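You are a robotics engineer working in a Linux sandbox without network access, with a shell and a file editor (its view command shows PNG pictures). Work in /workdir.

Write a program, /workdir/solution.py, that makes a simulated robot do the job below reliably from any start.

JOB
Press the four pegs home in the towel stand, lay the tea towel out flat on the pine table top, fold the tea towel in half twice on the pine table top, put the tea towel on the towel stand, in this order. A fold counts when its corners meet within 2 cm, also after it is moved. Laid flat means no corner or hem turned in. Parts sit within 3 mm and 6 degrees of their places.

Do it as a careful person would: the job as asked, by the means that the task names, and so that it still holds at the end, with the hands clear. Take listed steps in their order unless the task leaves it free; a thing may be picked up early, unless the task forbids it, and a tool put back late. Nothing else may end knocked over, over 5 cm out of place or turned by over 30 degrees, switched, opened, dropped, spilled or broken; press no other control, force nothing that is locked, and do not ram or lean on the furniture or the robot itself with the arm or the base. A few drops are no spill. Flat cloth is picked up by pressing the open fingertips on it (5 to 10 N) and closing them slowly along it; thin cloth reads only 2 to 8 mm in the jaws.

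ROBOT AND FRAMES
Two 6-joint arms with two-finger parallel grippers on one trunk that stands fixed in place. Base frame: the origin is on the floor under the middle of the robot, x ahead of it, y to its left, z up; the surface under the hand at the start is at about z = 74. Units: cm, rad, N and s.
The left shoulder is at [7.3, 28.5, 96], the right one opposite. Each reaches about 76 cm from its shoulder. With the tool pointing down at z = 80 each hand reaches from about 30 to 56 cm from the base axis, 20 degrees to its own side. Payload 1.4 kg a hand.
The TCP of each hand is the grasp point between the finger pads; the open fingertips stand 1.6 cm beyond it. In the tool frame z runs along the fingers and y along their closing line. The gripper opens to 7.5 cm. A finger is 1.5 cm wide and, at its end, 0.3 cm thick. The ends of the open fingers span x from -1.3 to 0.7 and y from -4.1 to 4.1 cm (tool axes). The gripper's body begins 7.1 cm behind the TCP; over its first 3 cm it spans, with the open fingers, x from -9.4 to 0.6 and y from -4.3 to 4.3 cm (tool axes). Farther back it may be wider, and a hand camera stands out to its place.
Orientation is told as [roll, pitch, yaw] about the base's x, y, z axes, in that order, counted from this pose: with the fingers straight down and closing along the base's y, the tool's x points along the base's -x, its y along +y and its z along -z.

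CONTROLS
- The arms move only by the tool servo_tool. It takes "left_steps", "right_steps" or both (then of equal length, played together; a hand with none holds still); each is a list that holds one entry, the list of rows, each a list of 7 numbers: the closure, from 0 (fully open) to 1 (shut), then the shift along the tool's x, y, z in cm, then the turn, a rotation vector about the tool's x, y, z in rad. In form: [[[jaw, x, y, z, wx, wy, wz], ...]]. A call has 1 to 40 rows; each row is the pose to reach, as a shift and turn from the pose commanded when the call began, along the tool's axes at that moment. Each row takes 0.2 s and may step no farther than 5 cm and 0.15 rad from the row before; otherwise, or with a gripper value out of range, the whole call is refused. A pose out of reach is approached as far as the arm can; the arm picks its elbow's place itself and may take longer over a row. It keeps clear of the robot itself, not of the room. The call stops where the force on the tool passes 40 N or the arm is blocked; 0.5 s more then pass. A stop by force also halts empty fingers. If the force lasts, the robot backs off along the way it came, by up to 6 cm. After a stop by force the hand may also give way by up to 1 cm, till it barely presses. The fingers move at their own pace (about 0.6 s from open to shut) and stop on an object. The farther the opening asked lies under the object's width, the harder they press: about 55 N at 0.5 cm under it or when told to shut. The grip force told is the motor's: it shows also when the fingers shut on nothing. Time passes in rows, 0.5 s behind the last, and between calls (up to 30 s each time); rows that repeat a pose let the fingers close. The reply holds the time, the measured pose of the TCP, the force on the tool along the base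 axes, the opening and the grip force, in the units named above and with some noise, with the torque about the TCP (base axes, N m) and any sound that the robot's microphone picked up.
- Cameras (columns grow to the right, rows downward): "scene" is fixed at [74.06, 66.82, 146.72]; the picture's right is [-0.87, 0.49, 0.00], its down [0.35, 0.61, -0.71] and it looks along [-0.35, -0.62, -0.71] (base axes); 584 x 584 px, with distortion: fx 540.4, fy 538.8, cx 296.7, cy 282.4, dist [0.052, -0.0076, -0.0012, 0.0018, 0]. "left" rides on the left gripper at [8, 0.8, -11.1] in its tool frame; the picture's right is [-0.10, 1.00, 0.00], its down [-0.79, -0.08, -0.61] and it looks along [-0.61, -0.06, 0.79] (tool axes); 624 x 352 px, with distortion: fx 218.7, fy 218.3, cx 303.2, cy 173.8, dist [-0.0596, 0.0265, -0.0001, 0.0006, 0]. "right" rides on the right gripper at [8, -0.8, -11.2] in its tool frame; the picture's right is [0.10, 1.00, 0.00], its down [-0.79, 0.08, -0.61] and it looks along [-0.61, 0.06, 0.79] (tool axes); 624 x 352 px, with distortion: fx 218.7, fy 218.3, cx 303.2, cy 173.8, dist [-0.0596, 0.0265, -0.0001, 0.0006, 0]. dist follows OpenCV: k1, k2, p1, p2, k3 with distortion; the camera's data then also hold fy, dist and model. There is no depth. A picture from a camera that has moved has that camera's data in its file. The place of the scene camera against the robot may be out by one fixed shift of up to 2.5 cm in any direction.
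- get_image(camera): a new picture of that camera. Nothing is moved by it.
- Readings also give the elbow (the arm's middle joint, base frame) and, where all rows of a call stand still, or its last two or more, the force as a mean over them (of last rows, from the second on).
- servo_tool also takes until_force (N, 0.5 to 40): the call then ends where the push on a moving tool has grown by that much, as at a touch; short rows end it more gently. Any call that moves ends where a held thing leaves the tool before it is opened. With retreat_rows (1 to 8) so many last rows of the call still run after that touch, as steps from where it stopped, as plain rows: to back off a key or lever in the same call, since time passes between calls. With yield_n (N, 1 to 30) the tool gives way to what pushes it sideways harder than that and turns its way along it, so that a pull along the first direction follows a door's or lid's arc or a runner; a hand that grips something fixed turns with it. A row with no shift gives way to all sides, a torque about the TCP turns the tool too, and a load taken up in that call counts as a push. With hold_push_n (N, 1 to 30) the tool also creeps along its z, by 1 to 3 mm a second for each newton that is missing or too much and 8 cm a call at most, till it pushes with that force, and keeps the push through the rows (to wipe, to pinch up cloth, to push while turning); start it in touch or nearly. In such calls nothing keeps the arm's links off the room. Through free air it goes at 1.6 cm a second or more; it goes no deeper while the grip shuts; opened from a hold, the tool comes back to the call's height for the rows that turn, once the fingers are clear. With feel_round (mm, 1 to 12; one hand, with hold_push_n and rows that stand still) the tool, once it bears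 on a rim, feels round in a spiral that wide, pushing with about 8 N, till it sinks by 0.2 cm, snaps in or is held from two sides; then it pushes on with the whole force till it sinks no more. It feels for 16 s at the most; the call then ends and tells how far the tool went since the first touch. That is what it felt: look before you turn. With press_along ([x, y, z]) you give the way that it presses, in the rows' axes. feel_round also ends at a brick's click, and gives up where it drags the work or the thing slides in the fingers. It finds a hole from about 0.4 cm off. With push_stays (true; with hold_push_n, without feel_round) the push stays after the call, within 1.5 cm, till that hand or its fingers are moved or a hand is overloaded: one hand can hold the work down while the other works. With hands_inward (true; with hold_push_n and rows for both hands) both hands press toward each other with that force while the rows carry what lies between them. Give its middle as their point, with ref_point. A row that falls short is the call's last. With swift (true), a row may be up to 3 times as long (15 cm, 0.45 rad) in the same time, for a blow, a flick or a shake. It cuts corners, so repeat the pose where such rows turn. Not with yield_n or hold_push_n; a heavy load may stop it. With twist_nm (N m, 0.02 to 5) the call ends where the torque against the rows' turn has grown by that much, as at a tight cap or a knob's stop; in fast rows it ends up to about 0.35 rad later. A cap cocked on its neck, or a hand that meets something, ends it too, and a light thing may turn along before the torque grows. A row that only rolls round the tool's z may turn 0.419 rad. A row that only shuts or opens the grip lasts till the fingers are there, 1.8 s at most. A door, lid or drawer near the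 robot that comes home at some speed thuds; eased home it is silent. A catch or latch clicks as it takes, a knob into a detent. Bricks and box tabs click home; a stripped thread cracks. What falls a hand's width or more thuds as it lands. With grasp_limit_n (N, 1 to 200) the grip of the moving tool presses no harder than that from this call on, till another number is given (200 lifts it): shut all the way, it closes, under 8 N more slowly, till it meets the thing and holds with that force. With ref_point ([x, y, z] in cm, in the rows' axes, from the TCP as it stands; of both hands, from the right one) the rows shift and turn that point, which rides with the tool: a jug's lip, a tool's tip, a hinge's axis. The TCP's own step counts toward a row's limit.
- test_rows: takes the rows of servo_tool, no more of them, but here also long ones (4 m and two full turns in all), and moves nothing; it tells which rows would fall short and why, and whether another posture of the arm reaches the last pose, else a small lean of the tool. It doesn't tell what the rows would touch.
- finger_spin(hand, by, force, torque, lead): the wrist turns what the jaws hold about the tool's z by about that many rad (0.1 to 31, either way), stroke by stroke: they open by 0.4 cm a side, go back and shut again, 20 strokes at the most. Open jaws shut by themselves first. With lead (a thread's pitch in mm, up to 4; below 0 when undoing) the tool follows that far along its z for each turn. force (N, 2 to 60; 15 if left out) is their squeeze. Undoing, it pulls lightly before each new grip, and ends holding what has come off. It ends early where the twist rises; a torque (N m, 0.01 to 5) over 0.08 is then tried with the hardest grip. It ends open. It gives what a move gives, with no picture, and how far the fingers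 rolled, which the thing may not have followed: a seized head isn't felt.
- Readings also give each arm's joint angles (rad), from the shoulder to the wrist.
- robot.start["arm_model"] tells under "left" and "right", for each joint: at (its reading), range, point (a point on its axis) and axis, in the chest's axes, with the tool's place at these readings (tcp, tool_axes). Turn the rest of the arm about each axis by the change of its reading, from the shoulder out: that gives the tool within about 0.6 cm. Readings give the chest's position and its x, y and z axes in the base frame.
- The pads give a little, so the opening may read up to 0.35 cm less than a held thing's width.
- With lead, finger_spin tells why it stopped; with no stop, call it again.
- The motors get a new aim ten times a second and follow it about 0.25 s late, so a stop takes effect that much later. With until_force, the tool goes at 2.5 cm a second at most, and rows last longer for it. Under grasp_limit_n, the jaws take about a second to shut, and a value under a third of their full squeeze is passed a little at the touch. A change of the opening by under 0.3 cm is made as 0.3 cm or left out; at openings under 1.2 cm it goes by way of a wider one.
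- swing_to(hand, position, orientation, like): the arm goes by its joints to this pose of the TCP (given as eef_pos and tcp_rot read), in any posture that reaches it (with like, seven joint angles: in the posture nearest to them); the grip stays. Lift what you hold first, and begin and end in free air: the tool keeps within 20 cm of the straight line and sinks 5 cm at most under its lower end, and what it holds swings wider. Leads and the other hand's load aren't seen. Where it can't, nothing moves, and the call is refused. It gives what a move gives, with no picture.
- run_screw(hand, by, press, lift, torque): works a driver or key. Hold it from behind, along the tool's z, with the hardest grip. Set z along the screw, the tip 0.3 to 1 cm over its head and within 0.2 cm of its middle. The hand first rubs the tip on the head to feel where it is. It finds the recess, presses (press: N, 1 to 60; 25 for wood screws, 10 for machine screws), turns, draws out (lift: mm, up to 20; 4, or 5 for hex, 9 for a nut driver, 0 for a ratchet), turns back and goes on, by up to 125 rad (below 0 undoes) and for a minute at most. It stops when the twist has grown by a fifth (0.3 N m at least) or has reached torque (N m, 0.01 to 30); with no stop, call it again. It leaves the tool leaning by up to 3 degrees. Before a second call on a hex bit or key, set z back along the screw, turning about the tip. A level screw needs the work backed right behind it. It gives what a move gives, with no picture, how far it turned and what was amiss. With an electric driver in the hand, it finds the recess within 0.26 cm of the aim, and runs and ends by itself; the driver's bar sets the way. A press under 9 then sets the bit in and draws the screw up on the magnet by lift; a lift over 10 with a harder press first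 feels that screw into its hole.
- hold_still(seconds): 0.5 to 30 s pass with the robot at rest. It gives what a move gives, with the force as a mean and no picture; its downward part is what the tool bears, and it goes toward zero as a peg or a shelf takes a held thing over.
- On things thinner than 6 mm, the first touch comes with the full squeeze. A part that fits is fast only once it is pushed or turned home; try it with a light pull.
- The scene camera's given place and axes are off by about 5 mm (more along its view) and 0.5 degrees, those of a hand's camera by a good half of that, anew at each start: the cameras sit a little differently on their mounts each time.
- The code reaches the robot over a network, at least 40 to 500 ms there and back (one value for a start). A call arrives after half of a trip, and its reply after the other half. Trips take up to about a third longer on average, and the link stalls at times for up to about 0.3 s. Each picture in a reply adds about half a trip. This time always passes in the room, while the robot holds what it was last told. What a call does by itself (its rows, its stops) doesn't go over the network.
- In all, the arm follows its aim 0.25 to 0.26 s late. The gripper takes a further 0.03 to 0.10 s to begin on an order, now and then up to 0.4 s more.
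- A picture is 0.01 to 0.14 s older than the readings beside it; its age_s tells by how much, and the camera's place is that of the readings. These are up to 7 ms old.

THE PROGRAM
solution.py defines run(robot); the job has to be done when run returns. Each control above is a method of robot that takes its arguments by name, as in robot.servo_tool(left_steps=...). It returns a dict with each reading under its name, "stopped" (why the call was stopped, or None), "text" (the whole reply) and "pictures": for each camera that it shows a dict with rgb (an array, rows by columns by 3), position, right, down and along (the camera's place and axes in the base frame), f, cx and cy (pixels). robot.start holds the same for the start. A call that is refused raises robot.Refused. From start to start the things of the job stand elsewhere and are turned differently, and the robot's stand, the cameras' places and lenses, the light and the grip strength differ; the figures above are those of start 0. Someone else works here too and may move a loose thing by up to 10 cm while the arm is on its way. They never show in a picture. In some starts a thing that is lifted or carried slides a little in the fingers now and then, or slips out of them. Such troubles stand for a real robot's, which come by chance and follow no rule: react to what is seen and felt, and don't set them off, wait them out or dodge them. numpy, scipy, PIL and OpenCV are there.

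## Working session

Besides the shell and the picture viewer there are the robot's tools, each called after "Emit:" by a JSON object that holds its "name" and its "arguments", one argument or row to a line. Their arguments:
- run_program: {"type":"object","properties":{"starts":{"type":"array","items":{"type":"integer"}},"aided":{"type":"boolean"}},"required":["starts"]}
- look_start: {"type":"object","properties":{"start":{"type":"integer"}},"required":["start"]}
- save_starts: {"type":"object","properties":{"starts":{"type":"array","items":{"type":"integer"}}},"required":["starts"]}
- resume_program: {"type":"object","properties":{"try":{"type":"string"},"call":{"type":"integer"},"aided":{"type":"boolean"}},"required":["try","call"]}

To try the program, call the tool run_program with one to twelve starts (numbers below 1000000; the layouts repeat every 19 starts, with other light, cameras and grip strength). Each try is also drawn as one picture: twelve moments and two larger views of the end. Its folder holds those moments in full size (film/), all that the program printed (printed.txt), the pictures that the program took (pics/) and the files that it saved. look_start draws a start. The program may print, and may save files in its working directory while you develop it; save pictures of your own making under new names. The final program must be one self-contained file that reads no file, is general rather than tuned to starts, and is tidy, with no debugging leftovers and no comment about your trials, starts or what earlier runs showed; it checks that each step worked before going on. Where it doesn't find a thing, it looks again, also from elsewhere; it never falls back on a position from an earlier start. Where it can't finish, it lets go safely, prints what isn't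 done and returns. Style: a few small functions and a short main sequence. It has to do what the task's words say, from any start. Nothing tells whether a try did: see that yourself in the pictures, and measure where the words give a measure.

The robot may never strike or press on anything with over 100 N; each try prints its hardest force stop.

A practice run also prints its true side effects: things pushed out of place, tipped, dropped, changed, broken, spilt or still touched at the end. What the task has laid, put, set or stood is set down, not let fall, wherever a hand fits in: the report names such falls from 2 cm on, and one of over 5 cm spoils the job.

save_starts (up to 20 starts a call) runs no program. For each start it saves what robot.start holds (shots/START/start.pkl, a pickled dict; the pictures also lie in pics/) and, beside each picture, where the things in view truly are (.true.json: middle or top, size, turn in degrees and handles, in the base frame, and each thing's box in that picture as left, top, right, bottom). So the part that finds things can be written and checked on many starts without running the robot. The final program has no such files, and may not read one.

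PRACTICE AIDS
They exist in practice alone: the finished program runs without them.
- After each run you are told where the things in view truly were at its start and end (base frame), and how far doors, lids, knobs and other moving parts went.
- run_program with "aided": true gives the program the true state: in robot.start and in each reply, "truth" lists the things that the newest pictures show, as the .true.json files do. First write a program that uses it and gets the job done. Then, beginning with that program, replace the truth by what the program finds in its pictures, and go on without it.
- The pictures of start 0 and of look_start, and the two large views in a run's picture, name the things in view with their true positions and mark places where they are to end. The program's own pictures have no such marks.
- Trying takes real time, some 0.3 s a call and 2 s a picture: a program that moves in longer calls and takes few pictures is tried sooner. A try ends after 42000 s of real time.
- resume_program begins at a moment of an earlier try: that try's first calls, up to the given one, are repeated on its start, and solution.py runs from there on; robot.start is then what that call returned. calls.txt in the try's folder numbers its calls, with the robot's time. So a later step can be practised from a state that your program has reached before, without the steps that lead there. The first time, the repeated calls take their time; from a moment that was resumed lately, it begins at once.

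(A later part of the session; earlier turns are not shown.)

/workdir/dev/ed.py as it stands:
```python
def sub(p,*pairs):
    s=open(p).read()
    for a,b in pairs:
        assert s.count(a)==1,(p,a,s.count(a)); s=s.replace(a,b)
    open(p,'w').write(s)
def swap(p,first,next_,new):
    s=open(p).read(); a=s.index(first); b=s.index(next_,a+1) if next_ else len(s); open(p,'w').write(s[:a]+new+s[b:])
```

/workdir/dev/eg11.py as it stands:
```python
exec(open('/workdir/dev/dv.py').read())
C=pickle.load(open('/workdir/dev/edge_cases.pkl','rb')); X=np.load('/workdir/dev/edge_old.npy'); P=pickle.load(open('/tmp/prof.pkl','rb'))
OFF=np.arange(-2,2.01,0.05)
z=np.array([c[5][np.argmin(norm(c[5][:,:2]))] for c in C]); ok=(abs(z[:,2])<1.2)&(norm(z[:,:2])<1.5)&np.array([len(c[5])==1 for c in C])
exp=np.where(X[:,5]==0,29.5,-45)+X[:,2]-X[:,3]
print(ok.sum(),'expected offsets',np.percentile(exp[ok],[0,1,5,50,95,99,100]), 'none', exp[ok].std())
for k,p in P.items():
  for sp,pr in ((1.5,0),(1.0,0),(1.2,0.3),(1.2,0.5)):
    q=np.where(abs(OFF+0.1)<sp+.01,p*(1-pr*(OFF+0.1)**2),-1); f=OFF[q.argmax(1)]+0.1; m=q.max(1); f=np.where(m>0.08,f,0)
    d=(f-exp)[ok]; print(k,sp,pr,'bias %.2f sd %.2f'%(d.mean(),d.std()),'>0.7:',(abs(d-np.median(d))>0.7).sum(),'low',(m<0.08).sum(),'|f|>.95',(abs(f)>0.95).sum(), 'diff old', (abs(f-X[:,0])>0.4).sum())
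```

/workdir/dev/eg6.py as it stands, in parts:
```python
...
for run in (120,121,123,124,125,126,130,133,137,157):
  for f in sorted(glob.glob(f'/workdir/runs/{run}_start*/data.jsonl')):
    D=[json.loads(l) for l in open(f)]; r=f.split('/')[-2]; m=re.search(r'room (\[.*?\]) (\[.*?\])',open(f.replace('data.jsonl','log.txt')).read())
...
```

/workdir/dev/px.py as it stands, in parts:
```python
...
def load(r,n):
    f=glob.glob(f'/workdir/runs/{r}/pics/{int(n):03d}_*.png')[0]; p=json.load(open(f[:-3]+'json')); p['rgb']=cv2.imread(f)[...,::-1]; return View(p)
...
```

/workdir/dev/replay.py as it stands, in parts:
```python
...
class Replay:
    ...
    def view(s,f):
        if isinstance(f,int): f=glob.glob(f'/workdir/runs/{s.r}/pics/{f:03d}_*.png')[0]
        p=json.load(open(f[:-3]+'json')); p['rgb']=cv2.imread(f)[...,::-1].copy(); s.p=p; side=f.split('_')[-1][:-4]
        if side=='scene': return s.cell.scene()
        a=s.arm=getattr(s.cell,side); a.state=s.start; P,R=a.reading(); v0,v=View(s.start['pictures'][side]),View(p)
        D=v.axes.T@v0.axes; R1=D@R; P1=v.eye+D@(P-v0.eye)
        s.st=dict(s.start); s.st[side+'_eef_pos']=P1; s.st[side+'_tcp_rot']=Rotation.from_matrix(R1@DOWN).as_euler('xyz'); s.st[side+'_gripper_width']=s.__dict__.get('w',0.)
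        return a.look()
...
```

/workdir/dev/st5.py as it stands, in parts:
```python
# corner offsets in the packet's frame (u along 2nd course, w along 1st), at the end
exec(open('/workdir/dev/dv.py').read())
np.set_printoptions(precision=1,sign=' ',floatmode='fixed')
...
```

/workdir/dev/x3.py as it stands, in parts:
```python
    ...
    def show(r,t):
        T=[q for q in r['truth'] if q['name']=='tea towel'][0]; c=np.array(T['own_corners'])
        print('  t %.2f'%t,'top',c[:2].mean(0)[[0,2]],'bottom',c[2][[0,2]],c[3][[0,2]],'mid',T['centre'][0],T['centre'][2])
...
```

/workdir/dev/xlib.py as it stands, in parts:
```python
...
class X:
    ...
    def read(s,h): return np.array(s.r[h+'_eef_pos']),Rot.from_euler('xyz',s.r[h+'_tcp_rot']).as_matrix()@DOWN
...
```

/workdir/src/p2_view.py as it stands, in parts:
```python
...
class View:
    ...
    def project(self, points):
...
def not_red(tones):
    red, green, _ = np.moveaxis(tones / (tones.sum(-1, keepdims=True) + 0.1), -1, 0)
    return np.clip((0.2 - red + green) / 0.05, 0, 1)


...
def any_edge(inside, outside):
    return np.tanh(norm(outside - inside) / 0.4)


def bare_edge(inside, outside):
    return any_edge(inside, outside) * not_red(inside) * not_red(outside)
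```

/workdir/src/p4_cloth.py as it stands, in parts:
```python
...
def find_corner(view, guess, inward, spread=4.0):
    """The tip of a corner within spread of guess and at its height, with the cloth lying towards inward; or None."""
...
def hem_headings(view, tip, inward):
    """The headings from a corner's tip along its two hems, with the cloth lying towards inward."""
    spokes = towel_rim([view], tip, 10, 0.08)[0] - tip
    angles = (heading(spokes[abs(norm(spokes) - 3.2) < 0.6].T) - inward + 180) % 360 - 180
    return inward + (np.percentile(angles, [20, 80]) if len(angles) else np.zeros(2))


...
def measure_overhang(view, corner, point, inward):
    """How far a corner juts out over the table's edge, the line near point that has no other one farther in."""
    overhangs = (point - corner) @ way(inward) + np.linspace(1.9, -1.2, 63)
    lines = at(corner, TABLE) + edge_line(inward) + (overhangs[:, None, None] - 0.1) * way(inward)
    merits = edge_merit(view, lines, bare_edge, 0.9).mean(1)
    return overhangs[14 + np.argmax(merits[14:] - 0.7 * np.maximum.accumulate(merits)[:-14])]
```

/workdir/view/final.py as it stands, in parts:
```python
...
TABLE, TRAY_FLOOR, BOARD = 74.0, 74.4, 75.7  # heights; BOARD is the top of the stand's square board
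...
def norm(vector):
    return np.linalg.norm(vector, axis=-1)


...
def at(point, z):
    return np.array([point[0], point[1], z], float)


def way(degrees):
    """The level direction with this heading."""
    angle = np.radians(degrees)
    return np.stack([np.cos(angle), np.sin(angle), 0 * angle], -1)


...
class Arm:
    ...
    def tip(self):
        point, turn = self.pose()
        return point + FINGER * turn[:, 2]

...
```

View /workdir/view/a.png

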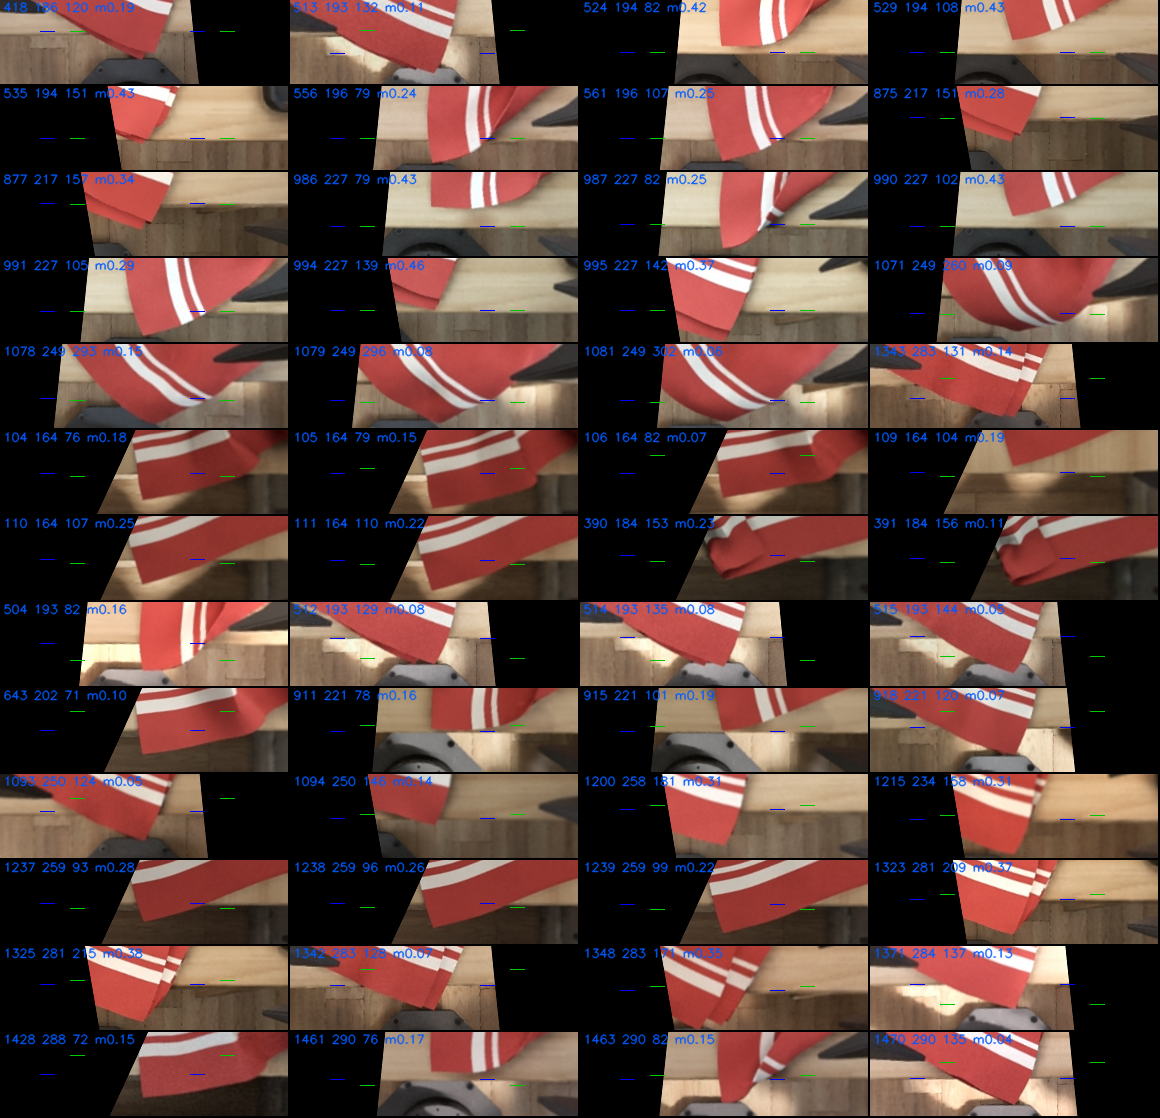

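```bash
cd /workdir; cat > dev/eg16.py <<'E'
exec(open('/workdir/dev/eg11.py').read().split('for k,p in P')[0])
T=np.float32(np.load('/tmp/edge_tones.npy',mmap_mode='r')[:,:,4::9]); i,o=T[:,0],T[:,1]; nr=not_red(i)*not_red(o); d=norm(i-o); sg=(i-o).sum(-1)
def inner(p,w,wd):
    far=np.maximum.accumulate(p[:,::-1],1)[:,::-1]; q=(p[:,:-14]-w*far[:,14:])*np.exp(-((OFF[:-14]+.1)/wd)**4); q=np.where(abs(OFF[:-14]+.1)<1.21,q,-1); return OFF[q.argmax(1)]+0.1
base=np.nan_to_num(np.tanh(d/.4)*nr).mean(2); L=inner(base,.7,99)
for k in (513,1343): L[k]=X[k,0]; print((base[k,::3]*100).astype(int))
bad=[k for k in range(len(C)) if C[k][0][-3:]=='249' and X[k,5]==0]; print(L[bad]); L[bad]=np.median(L[bad])
for nm,m in dict(base=np.tanh(d/.4),sq=np.tanh(d/.4)**2,sq3=np.tanh(d/.3)**2,lin=np.tanh(d/.8),thr=np.tanh(np.maximum(d-.06,0)/.3),mix=np.tanh(d/.4)+.4*np.tanh(sg/.8)).items():
    p=np.nan_to_num(m*nr).mean(2)
    for w,wd in ((.7,99),(.7,1.3),(1,1.3),(0,1.2)):
        f=inner(p,w,wd); print(nm,w,wd,'sd %.3f'%(f-exp)[ok].std(),np.nonzero(abs(f-L)>0.5)[0])
E
python3 dev/eg16.py
```

```text
1107 expected offsets [-1.09 -0.93 -0.7   0.01  0.28  0.47  0.89] none 0.2929090161056133
[11  9  7  7  8 12 15 12 10 11  8  7  6  6  4  5 10 10 10  4  3  4  6  3  4  5  3]
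[7 7 5 5 4 8 9 4 3 2 2 3 4 2 6 5 7 5 5 4 5 3 7 6 5 3 4]
[ 0.45  0.45  0.5   0.45  0.15  0.45  0.45  0.55  0.5   0.5   0.45  0.45  0.15  0.3   0.6   0.15  0.5   0.35  0.15  0.35  0.45  0.5   0.5   0.55  0.45  0.45  0.45  0.5   0.45  0.35  0.55  0.5   0.25
 -1.1   0.25 -0.35  0.5  -1.05 -1.2   0.35 -1.2 ]
base 0.7 99 sd 0.119 [ 513 1071 1073 1078 1079 1081 1343]
base 0.7 1.3 sd 0.120 [1071 1073 1081]
base 1 1.3 sd 0.119 [1071 1073 1081 1343]
base 0 1.2 sd 0.122 [ 513 1050 1071 1073 1081]
sq 0.7 99 sd 0.119 [ 513 1071 1073 1081 1691 1693]
sq 0.7 1.3 sd 0.119 [1073 1081 1691 1693]
sq 1 1.3 sd 0.119 [1073 1081 1691 1693]
sq 0 1.2 sd 0.121 [1071 1073 1081]
sq3 0.7 99 sd 0.121 [1071 1073 1081]
sq3 0.7 1.3 sd 0.121 [1073 1081]
sq3 1 1.3 sd 0.121 [1073 1081]
sq3 0 1.2 sd 0.124 [1071 1073 1081]
lin 0.7 99 sd 0.118 [ 513 1071 1073 1081 1343 1691]
lin 0.7 1.3 sd 0.118 [ 513 1073 1081]
lin 1 1.3 sd 0.118 [ 513 1073 1081 1343 1691]
lin 0 1.2 sd 0.118 [ 513 1050 1071 1073 1081]
thr 0.7 99 sd 0.120 [1071 1073 1081]
thr 0.7 1.3 sd 0.120 [1073 1081]
thr 1 1.3 sd 0.120 [1073 1081]
thr 0 1.2 sd 0.124 [1071 1073 1081]
mix 0.7 99 sd 0.123 [1044 1071 1072 1073 1078 1079 1081 1691]
mix 0.7 1.3 sd 0.123 [1073 1081]
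mix 1 1.3 sd 0.123 [1073 1081 1691]
mix 0 1.2 sd 0.124 [1067 1071 1072 1073 1078 1080 1081]
```

```bash
cd /workdir; cat > /tmp/e.py <<'E'
exec(open('dev/ed.py').read())
sub('src/p2_view.py',('return any_edge(inside, outside) * not_red','return np.tanh(norm(outside - inside) / 0.3) ** 2 * not_red'))
E
python3 /tmp/e.py; cat > /tmp/t.py <<'E'
exec(open('/workdir/dev/replay.py').read())
R=Replay('170_start355'); R.w=3.75
for n in (340,351,361,373,382,402,414,423,433,443,528,539):
    v=R.view(n); k=find_corner(v,np.array([28,-3,74.]),-35,5)
    print(n,[round(float(k[0]+measure_overhang(v,k,np.array([x,0,74]),0)),2) for x in (28.8,29.36,30.1)])
E
python3 /tmp/t.py; S=240 C=5 python3 dev/cu.py 170_start357:483,492,504,517,524,529,544,557,565,588 170_start353:$(ls runs/170_start353/pics | grep -E "(left|right).png" | tail -12 | cut -c1-3 | sed -n '1p;2p;5p;7p;8p;9p;10p;12p' | paste -sd,)
```

```text
340 [29.65, 29.66, 29.65]
351 [29.5, 29.51, 29.5]
361 [29.4, 29.41, 29.4]
373 [29.55, 29.51, 29.55]
382 [29.35, 29.36, 29.35]
402 [29.5, 29.46, 29.5]
414 [29.6, 29.56, 29.6]
423 [29.4, 29.36, 29.4]
433 [29.6, 29.61, 29.6]
443 [29.45, 29.41, 29.45]
528 [29.65, 29.66, 29.65]
539 [29.55, 29.56, 29.55]
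```

View /workdir/view/a.png

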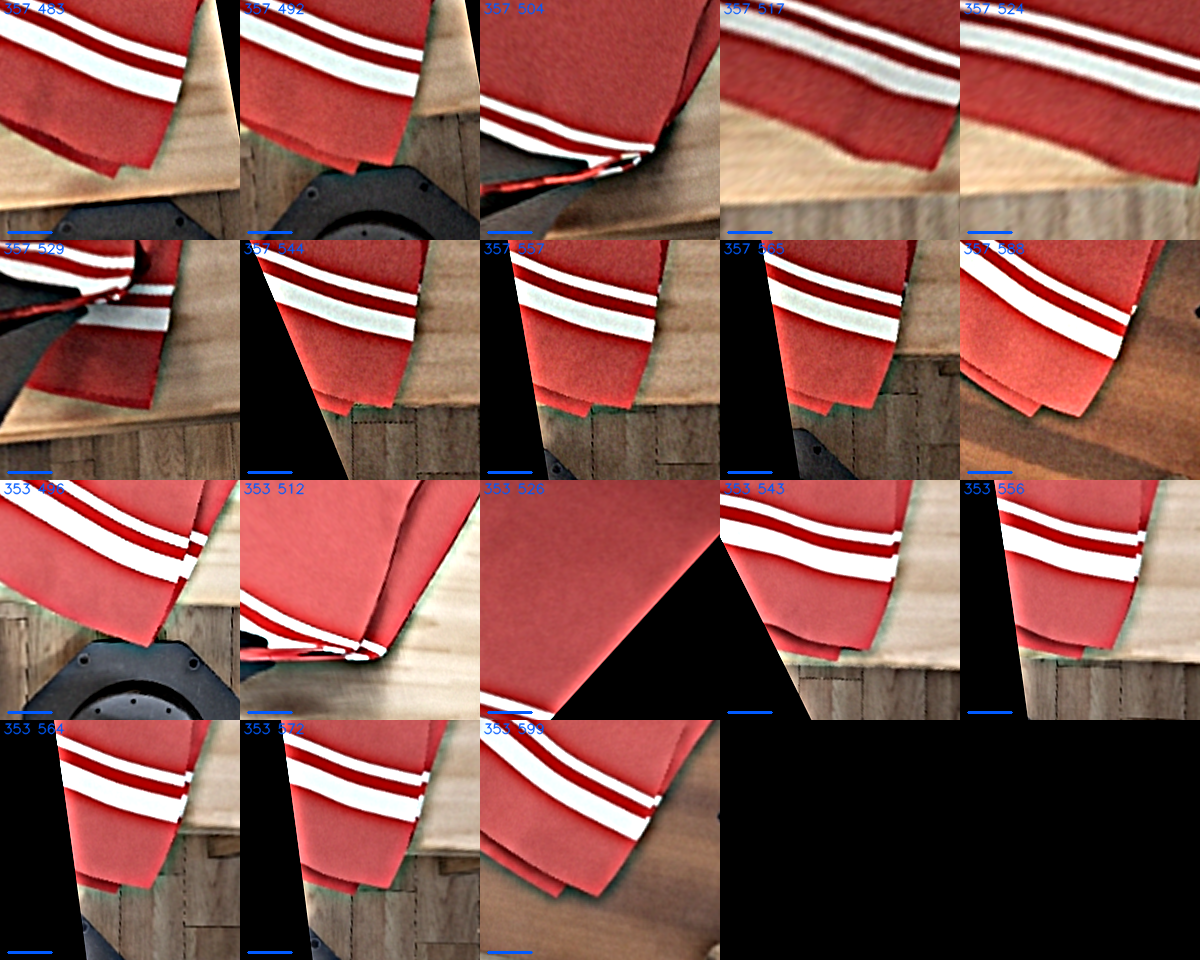

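```bash
cd /workdir; cat dev/st5.py; python3 dev/st5.py 335; cat > dev/st7.py <<'E'
exec(open('/workdir/dev/dv.py').read())
X=[]
for run in sys.argv[1:]:
  for f in sorted(glob.glob(f'/workdir/runs/{run}_start*/data.jsonl')):
    D=[json.loads(l) for l in open(f)]; r=f.split('/')[-2]
    i0=[i for i,d in enumerate(D) if d['kind']=='tl0' and d['fold']==1]
    if not i0: continue
    d0=D[i0[-1]]; u=way(d0['course']); tl=[d for d in D[i0[-1]:] if d['kind']=='tl' and d['fold']==1]
    cs=[d for d in D[:i0[-1]] if d['kind']=='corner'][-2:]
    ir=[d for d in D if d['kind']=='iron1']
    if not ir or cs[0]['found'] is None: continue
    seen=at(cs[0]['found'],0); P=np.array([d['P'] for d in tl]); tags=[d['tag'] for d in tl]; s=tags.index('settled')
    L=np.array(tl[s]['L']); Lt=at(d0['Lt'],0)
    row=[(P[0,3]-seen)@u,(P[s,3]-P[0,3])@u,(P[-1,3]-P[s,3])@u,(Lt-seen)@u,(L-Lt)@u,(P[s,0]-L)@u,(P[-1,0]-P[s,0])@u,(P[-1,0]-P[-1,3])@u,ir[-1]['AD'][0]]
    X.append(row); print(r,np.array(row),P[s,0,2],P[-1,0,2])
X=np.array(X); print('Derr Dmove Dlater aim handmiss inhand flop AD ADironed'); print(X.mean(0),X.std(0),np.corrcoef(X.T)[-1],sep='\n')
E
python3 dev/st7.py 137 157
```

```text
# corner offsets in the packet's frame (u along 2nd course, w along 1st), at the end
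exec(open('/workdir/dev/dv.py').read())
np.set_printoptions(precision=1,sign=' ',floatmode='fixed')
YAW={0:-93,1:-111,2:-82,3:-65,4:-116,12:-71,13:-111,14:-106,15:-104,16:-81,17:-74,18:-68}
def stand(s):
    x=[a for a in shot(s%19)[1] if a['name']=='towel stand'][0]; k=[k for k in x if 'yaw' in k or 'turn' in k][0]; return x['centre'],x[k]+90
def frame(s):
    c,y=stand(s); return np.clip(y,*heading(at(c,0)-[8,0,0]-[7.3,28.5,0])+np.array([-8,45]))-38
R=[]
for r in sys.argv[2:]:
    for d in sorted(glob.glob(f'/workdir/runs/{r}_start*')):
        e=[x for x in map(json.loads,open(d+'/data.jsonl')) if x['kind']=='end']; s=int(d[-3:])
        if e: t=frame(s)-stand(s)[1]; R.append((f'{r}_{s}',s%19,np.array(e[0]['miss'])@np.array([way(t),way(t+90)]).T))
for l in open('/workdir/dev/ends.txt'):
    s=int(l[:3]); c=np.array(eval(l[4:])); t=frame(s)
    if s>=int(sys.argv[1]): R.append((f'    {s}',s%19,(c-c.mean(0))@np.array([way(t),way(t+90)]).T))
F=lambda q:np.r_[q[0]-q[3],q[1]-q[2],(q[0]+q[3]-q[1]-q[2])/2]
print('            A-D u,w  B-C u,w  top-bottom u,w')
for n,l,q in R: print(n,'%2d'%l,F(q),round(norm(q[:,None]-q).max(),2))
X=np.array([F(q) for _,_,q in R]); np.set_printoptions(precision=2); print('mean',X.mean(0),'sd',X.std(0)); print(np.corrcoef(X.T)); np.save('/workdir/view/X.npy',X)
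            A-D u,w  B-C u,w  top-bottom u,w
    335 12 [ 0.7 -1.5  0.3  0.1 -0.3 -0.0] 1.71
    336 13 [ 0.2  0.1  0.2  0.6  0.3 -0.8] 1.13
    337 14 [ 0.2 -1.4  0.4 -0.1 -0.7  0.7] 1.75
    338 15 [ 0.3 -1.3  0.3 -0.5 -0.3  0.5] 1.5
    339 16 [ 0.4 -1.0  0.2 -0.6  0.6  0.3] 1.13
    340 17 [ 0.5 -1.1  0.3 -0.2 -0.2 -0.4] 1.2
    341 18 [ 0.6 -1.1 -0.1 -0.0 -0.2 -0.4] 1.24
    342  0 [ 0.3  0.4  0.0  1.3  0.6 -0.6] 1.57
    343  1 [ 0.5 -0.6  1.5  1.8 -1.0 -1.2] 2.88
    344  2 [-0.2 -0.2  0.9 -0.3  0.4  0.2] 0.99
    345  3 [ 0.4 -1.1  0.2 -0.1 -0.1  0.0] 1.2
    346  4 [ 0.2  0.3  0.3  1.8  0.5 -1.0] 2.05
    347  5 [ 0.2 -0.2  0.3  0.3  0.2 -0.5] 0.71
    348  6 [ 0.1 -0.3  0.5  0.0 -0.2 -0.4] 0.73
    349  7 [-0.0  0.6  1.2 -0.3  0.6 -0.0] 1.35
    350  8 [-0.1 -0.4  0.5 -0.1 -0.1 -0.4] 0.61
    351  9 [-0.1 -0.1  0.4 -0.4  0.2 -0.5] 0.81
    352 10 [-0.1  0.9  0.8  0.6 -0.4  0.1] 1.04
    353 11 [-0.1 -0.2  0.9 -0.9  0.5 -1.1] 1.9
    354 12 [ 0.3 -0.6  0.3  0.0 -0.3 -0.2] 0.71
    356 14 [-0.2  0.7  1.1 -0.2 -0.3  0.8] 1.63
    357 15 [ 1.0 -2.1 -0.1  0.0 -0.9  1.0] 2.53
    358 16 [-0.1 -0.2  0.6 -0.2  0.4  0.6] 0.91
mean [ 0.22 -0.45  0.48  0.12 -0.03 -0.15] sd [ 0.31  0.77  0.41  0.68  0.48  0.60]
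[[ 1.00 -0.75 -0.55  0.23 -0.45  0.05]
 [-0.75  1.00  0.50  0.26  0.49 -0.31]
 [-0.55  0.50  1.00  0.07 -0.04 -0.14]
 [ 0.23  0.26  0.07  1.00 -0.16 -0.49]
 [-0.45  0.49 -0.04 -0.16  1.00 -0.27]
 [ 0.05 -0.31 -0.14 -0.49 -0.27  1.00]]
137_start287 [ 0.3   0.76  0.04  3.69 -0.04 -0.51 -1.94  0.12 -0.01] 3.4 0.9
137_start288 [ 0.22  0.    0.    4.02 -0.1  -0.84 -3.65 -0.79 -0.86] 3.6 0.3
137_start289 [ 0.04  0.    0.    3.64  0.08 -0.35 -3.38 -0.04 -0.36] 3.5 0.3
137_start290 [ 0.72  0.    0.    3.76  0.01  0.05 -3.1   0.   -0.22] 3.0 0.3
137_start291 [ 0.15  0.13 -0.03  3.76 -0.02 -0.31 -2.52  0.67  0.26] 3.5 0.4
137_start292 [-0.05  0.19  0.    3.95 -0.09 -0.51 -2.81  0.41  0.15] 3.7 0.2
137_start293 [ 0.54  0.1   0.    3.88  0.01 -0.48 -2.08  0.7   0.45] 3.1 0.3
137_start294 [ 1.76  0.38 -0.25  3.91 -0.07 -0.57 -2.53 -1.13 -1.1 ] 2.9 0.7
137_start295 [ 0.13  0.04  0.    3.68 -0.06 -0.44 -2.06  0.95  0.72] 3.3 0.2
137_start296 [ 0.25  0.   -0.22  3.73 -0.1  -0.72 -2.32  0.57  0.22] 3.6 0.2
137_start297 [ 1.    0.63  0.    3.78 -0.07  0.17 -2.85 -0.6  -0.76] 2.9 1.1
137_start298 [ 0.45  0.67  0.    3.91  0.05 -0.86 -2.12 -0.13 -0.61] 3.6 0.3
157_start259 [ 0.49  0.35  0.03  3.82  0.02 -0.03 -3.68 -0.74 -0.77] 3.1 0.3
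157_start269 [ 0.18  0.44  0.    3.96 -0.07 -0.66 -2.5   0.09 -0.16] 3.2 0.3
157_start273 [ 0.41 -0.19  0.21  3.95 -0.06 -0.02 -2.9   0.54 -0.03] 3.1 0.9
157_start281 [ 0.37  0.44  0.06  3.65 -0.04 -0.46 -2.75 -0.47 -0.66] 3.4 0.2
157_start283 [ 0.88  0.25 -0.06  4.1  -0.02  0.02 -3.45 -0.41 -0.63] 3.1 0.4
157_start295 [ 0.18  0.57  0.    4.08 -0.13 -0.   -2.45  0.74  0.61] 3.1 0.3
157_start296 [-0.36  0.03  0.    3.75 -0.04 -0.55 -2.07  1.42  0.97] 3.3 0.3
157_start305 [ 0.45  0.17  0.    4.13 -0.11  1.05 -3.05  1.41  1.15] 1.8 0.1
157_start310 [-0.01  0.51  0.    4.11 -0.18 -0.83 -2.31  0.29  0.29] 3.6 0.4
157_start318 [-0.06  0.32 -0.09  3.89 -0.03 -0.35 -2.16  1.2   0.79] 3.2 0.2
157_start323 [ 0.05  0.45 -0.04  3.65 -0.08  0.29 -2.24  1.15  0.93] 3.2 0.3
157_start329 [ 0.11  0.72  0.    4.06 -0.13 -0.55 -5.05 -2.5   0.85] 3.6 0.1
Derr Dmove Dlater aim handmiss inhand flop AD ADironed
[ 0.34  0.29 -0.02  3.87 -0.05 -0.31 -2.75  0.14  0.05]
[0.42 0.26 0.09 0.16 0.06 0.43 0.7  0.89 0.65]
[-0.63 -0.08  0.07  0.07 -0.37  0.26  0.2   0.59  1.  ]
```

```bash
cd /workdir; cat > dev/rv.py <<'E'
# rv.py RUN_startS n:w:x,y:inward ...
exec(open('/workdir/dev/replay.py').read())
T=[]; size=300
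for a in sys.argv[1:]:
    if 'start' in a: R=Replay(a); continue
    n,w,c,inw=a.split(':'); R.w=float(w); v=R.view(int(n)); c=at(eval(c),TABLE); k=find_corner(v,c,float(inw),7)
    print(n,v.eye,k,None if k is None else hem_headings(v,k,float(inw)),R.arm.tip())
    s=np.linspace(8,-8,size); g=c+np.stack([*np.meshgrid(s,s,indexing='ij'),np.zeros((size,size))],-1)
    px=v.project(g).astype(np.float32); im=cv2.remap(v.rgb,px[...,0],px[...,1],cv2.INTER_CUBIC)
    im=np.clip(im+1.0*(im-cv2.GaussianBlur(im,(0,0),8)),0,255).astype(np.uint8)
    if k is not None: cv2.circle(im,(int((8-(k-c)[1])/16*size),int((8-(k-c)[0])/16*size)),2,(0,255,0),-1)
    cv2.putText(im,R.r[-3:]+' '+n,(3,13),0,0.5,(0,90,255),1,cv2.LINE_AA); T.append(im)
show(T,4)
E
ls runs/170_start354/pics | grep png | tail -30 | tr '\n' ' '; python3 dev/rv.py 170_start357 430:3.75:28,-4:-35 447:0.2:30,-7:25 452:0.2:30,-7:25 483:3.75:30,-7:25
```

```text
351_right.png 354_right.png 367_right.png 374_right.png 382_right.png 404_left.png 413_left.png 430_left.png 432_right.png 437_left.png 439_right.png 442_left.png 444_right.png 469_scene.png 472_right.png 480_right.png 493_right.png 498_left.png 506_right.png 508_left.png 511_right.png 524_left.png 532_scene.png 533_scene.png 536_left.png 545_left.png 558_left.png 560_scene.png 569_left.png 577_scene.png 430 [28.93 -1.44 95.99] [27.81 -2.82 74.  ] [-70.09  22.75] [28.39 -7.57 82.18]
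447 [30.37  9.3  98.61] [30.05 -6.06 74.  ] [-26.17  71.31] [36.22  4.41 85.56]
452 [33.28 11.87 98.61] [30.29 -5.9  74.  ] [-26.17  71.05] [38.67  6.48 85.56]
483 [31.69 -6.69 96.04] [30.92 -6.82 74.  ] [-26.19  84.05] [30.98 -0.94 82.19]
```

View /workdir/view/a.png

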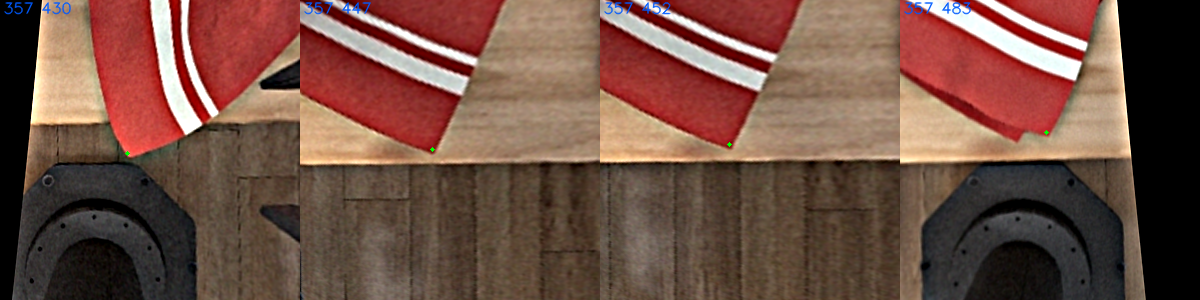

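```bash
cd /workdir; cp solution.py view/final_170.py; python3 dev/final.py; cp view/final.py solution.py; python3 -m pyflakes solution.py; diff view/final_170.py solution.py
```

```text
big find_miss 30
big shake_out 26
1575 lines ['log(']
197a198,201
> def bare_edge(inside, outside):
>     return np.tanh(norm(outside - inside) / 0.3) ** 2 * not_red(inside) * not_red(outside)
> 
> 
439c443,448
< def find_edge(view, guess, inward, spread, least=0.2):
---
> def edge_line(inward):
>     """Points along an edge of the table, and one far inside it."""
>     return np.r_[np.linspace(-12, 12, 49)[:, None] * way(inward + 90), [60 * way(inward)]]
> 
> 
> def find_edge(view, guess, inward):
444,446c453,463
<     line = np.r_[np.linspace(-12, 12, 49)[:, None] * way(inward + 90), [60 * way(inward)]]
<     found, merit = fit(view, outline, table_inside, [0, 0], [spread, 0.04], count=600)
<     return at(guess, TABLE) + (found[0] + 0.1) * way(inward) if merit > least else None
---
>     line = edge_line(inward)
>     found, merit = fit(view, outline, table_inside, [0, 0], [8, 0.04], count=600)
>     return at(guess, TABLE) + (found[0] + 0.1) * way(inward) if merit > 0.2 else None
> 
> 
> def measure_overhang(view, corner, point, inward):
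>     """How far a corner juts out over the table's edge, the line near point that has no other one farther in."""
>     overhangs = (point - corner) @ way(inward) + np.linspace(1.9, -1.2, 63)
>     lines = at(corner, TABLE) + edge_line(inward) + (overhangs[:, None, None] - 0.1) * way(inward)
>     merits = edge_merit(view, lines, bare_edge, 0.9).mean(1)
>     return overhangs[14 + np.argmax(merits[14:] - 0.7 * np.maximum.accumulate(merits)[:-14])]
1116,1117c1133
<         seen = find_edge(arm.view, corner + (point - corner) @ way(normal) * way(normal), normal, 1.5, least=0.08)
<         overhang = ((point if seen is None else seen) - corner) @ way(normal)
---
>         overhang = measure_overhang(arm.view, corner, point, normal)
1328,1329c1344,1345
<     edge = survey(cell, lambda view: find_edge(view, [31, -31], 0, 8), 90, above_tray)[0]
<     cell.side_edge = survey(cell, lambda view: find_edge(view, [48, -45], 90, 8), -30,
---
>     edge = survey(cell, lambda view: find_edge(view, [31, -31], 0), 90, above_tray)[0]
>     cell.side_edge = survey(cell, lambda view: find_edge(view, [48, -45], 90), -30,
python3.13: No module named pyflakes
```

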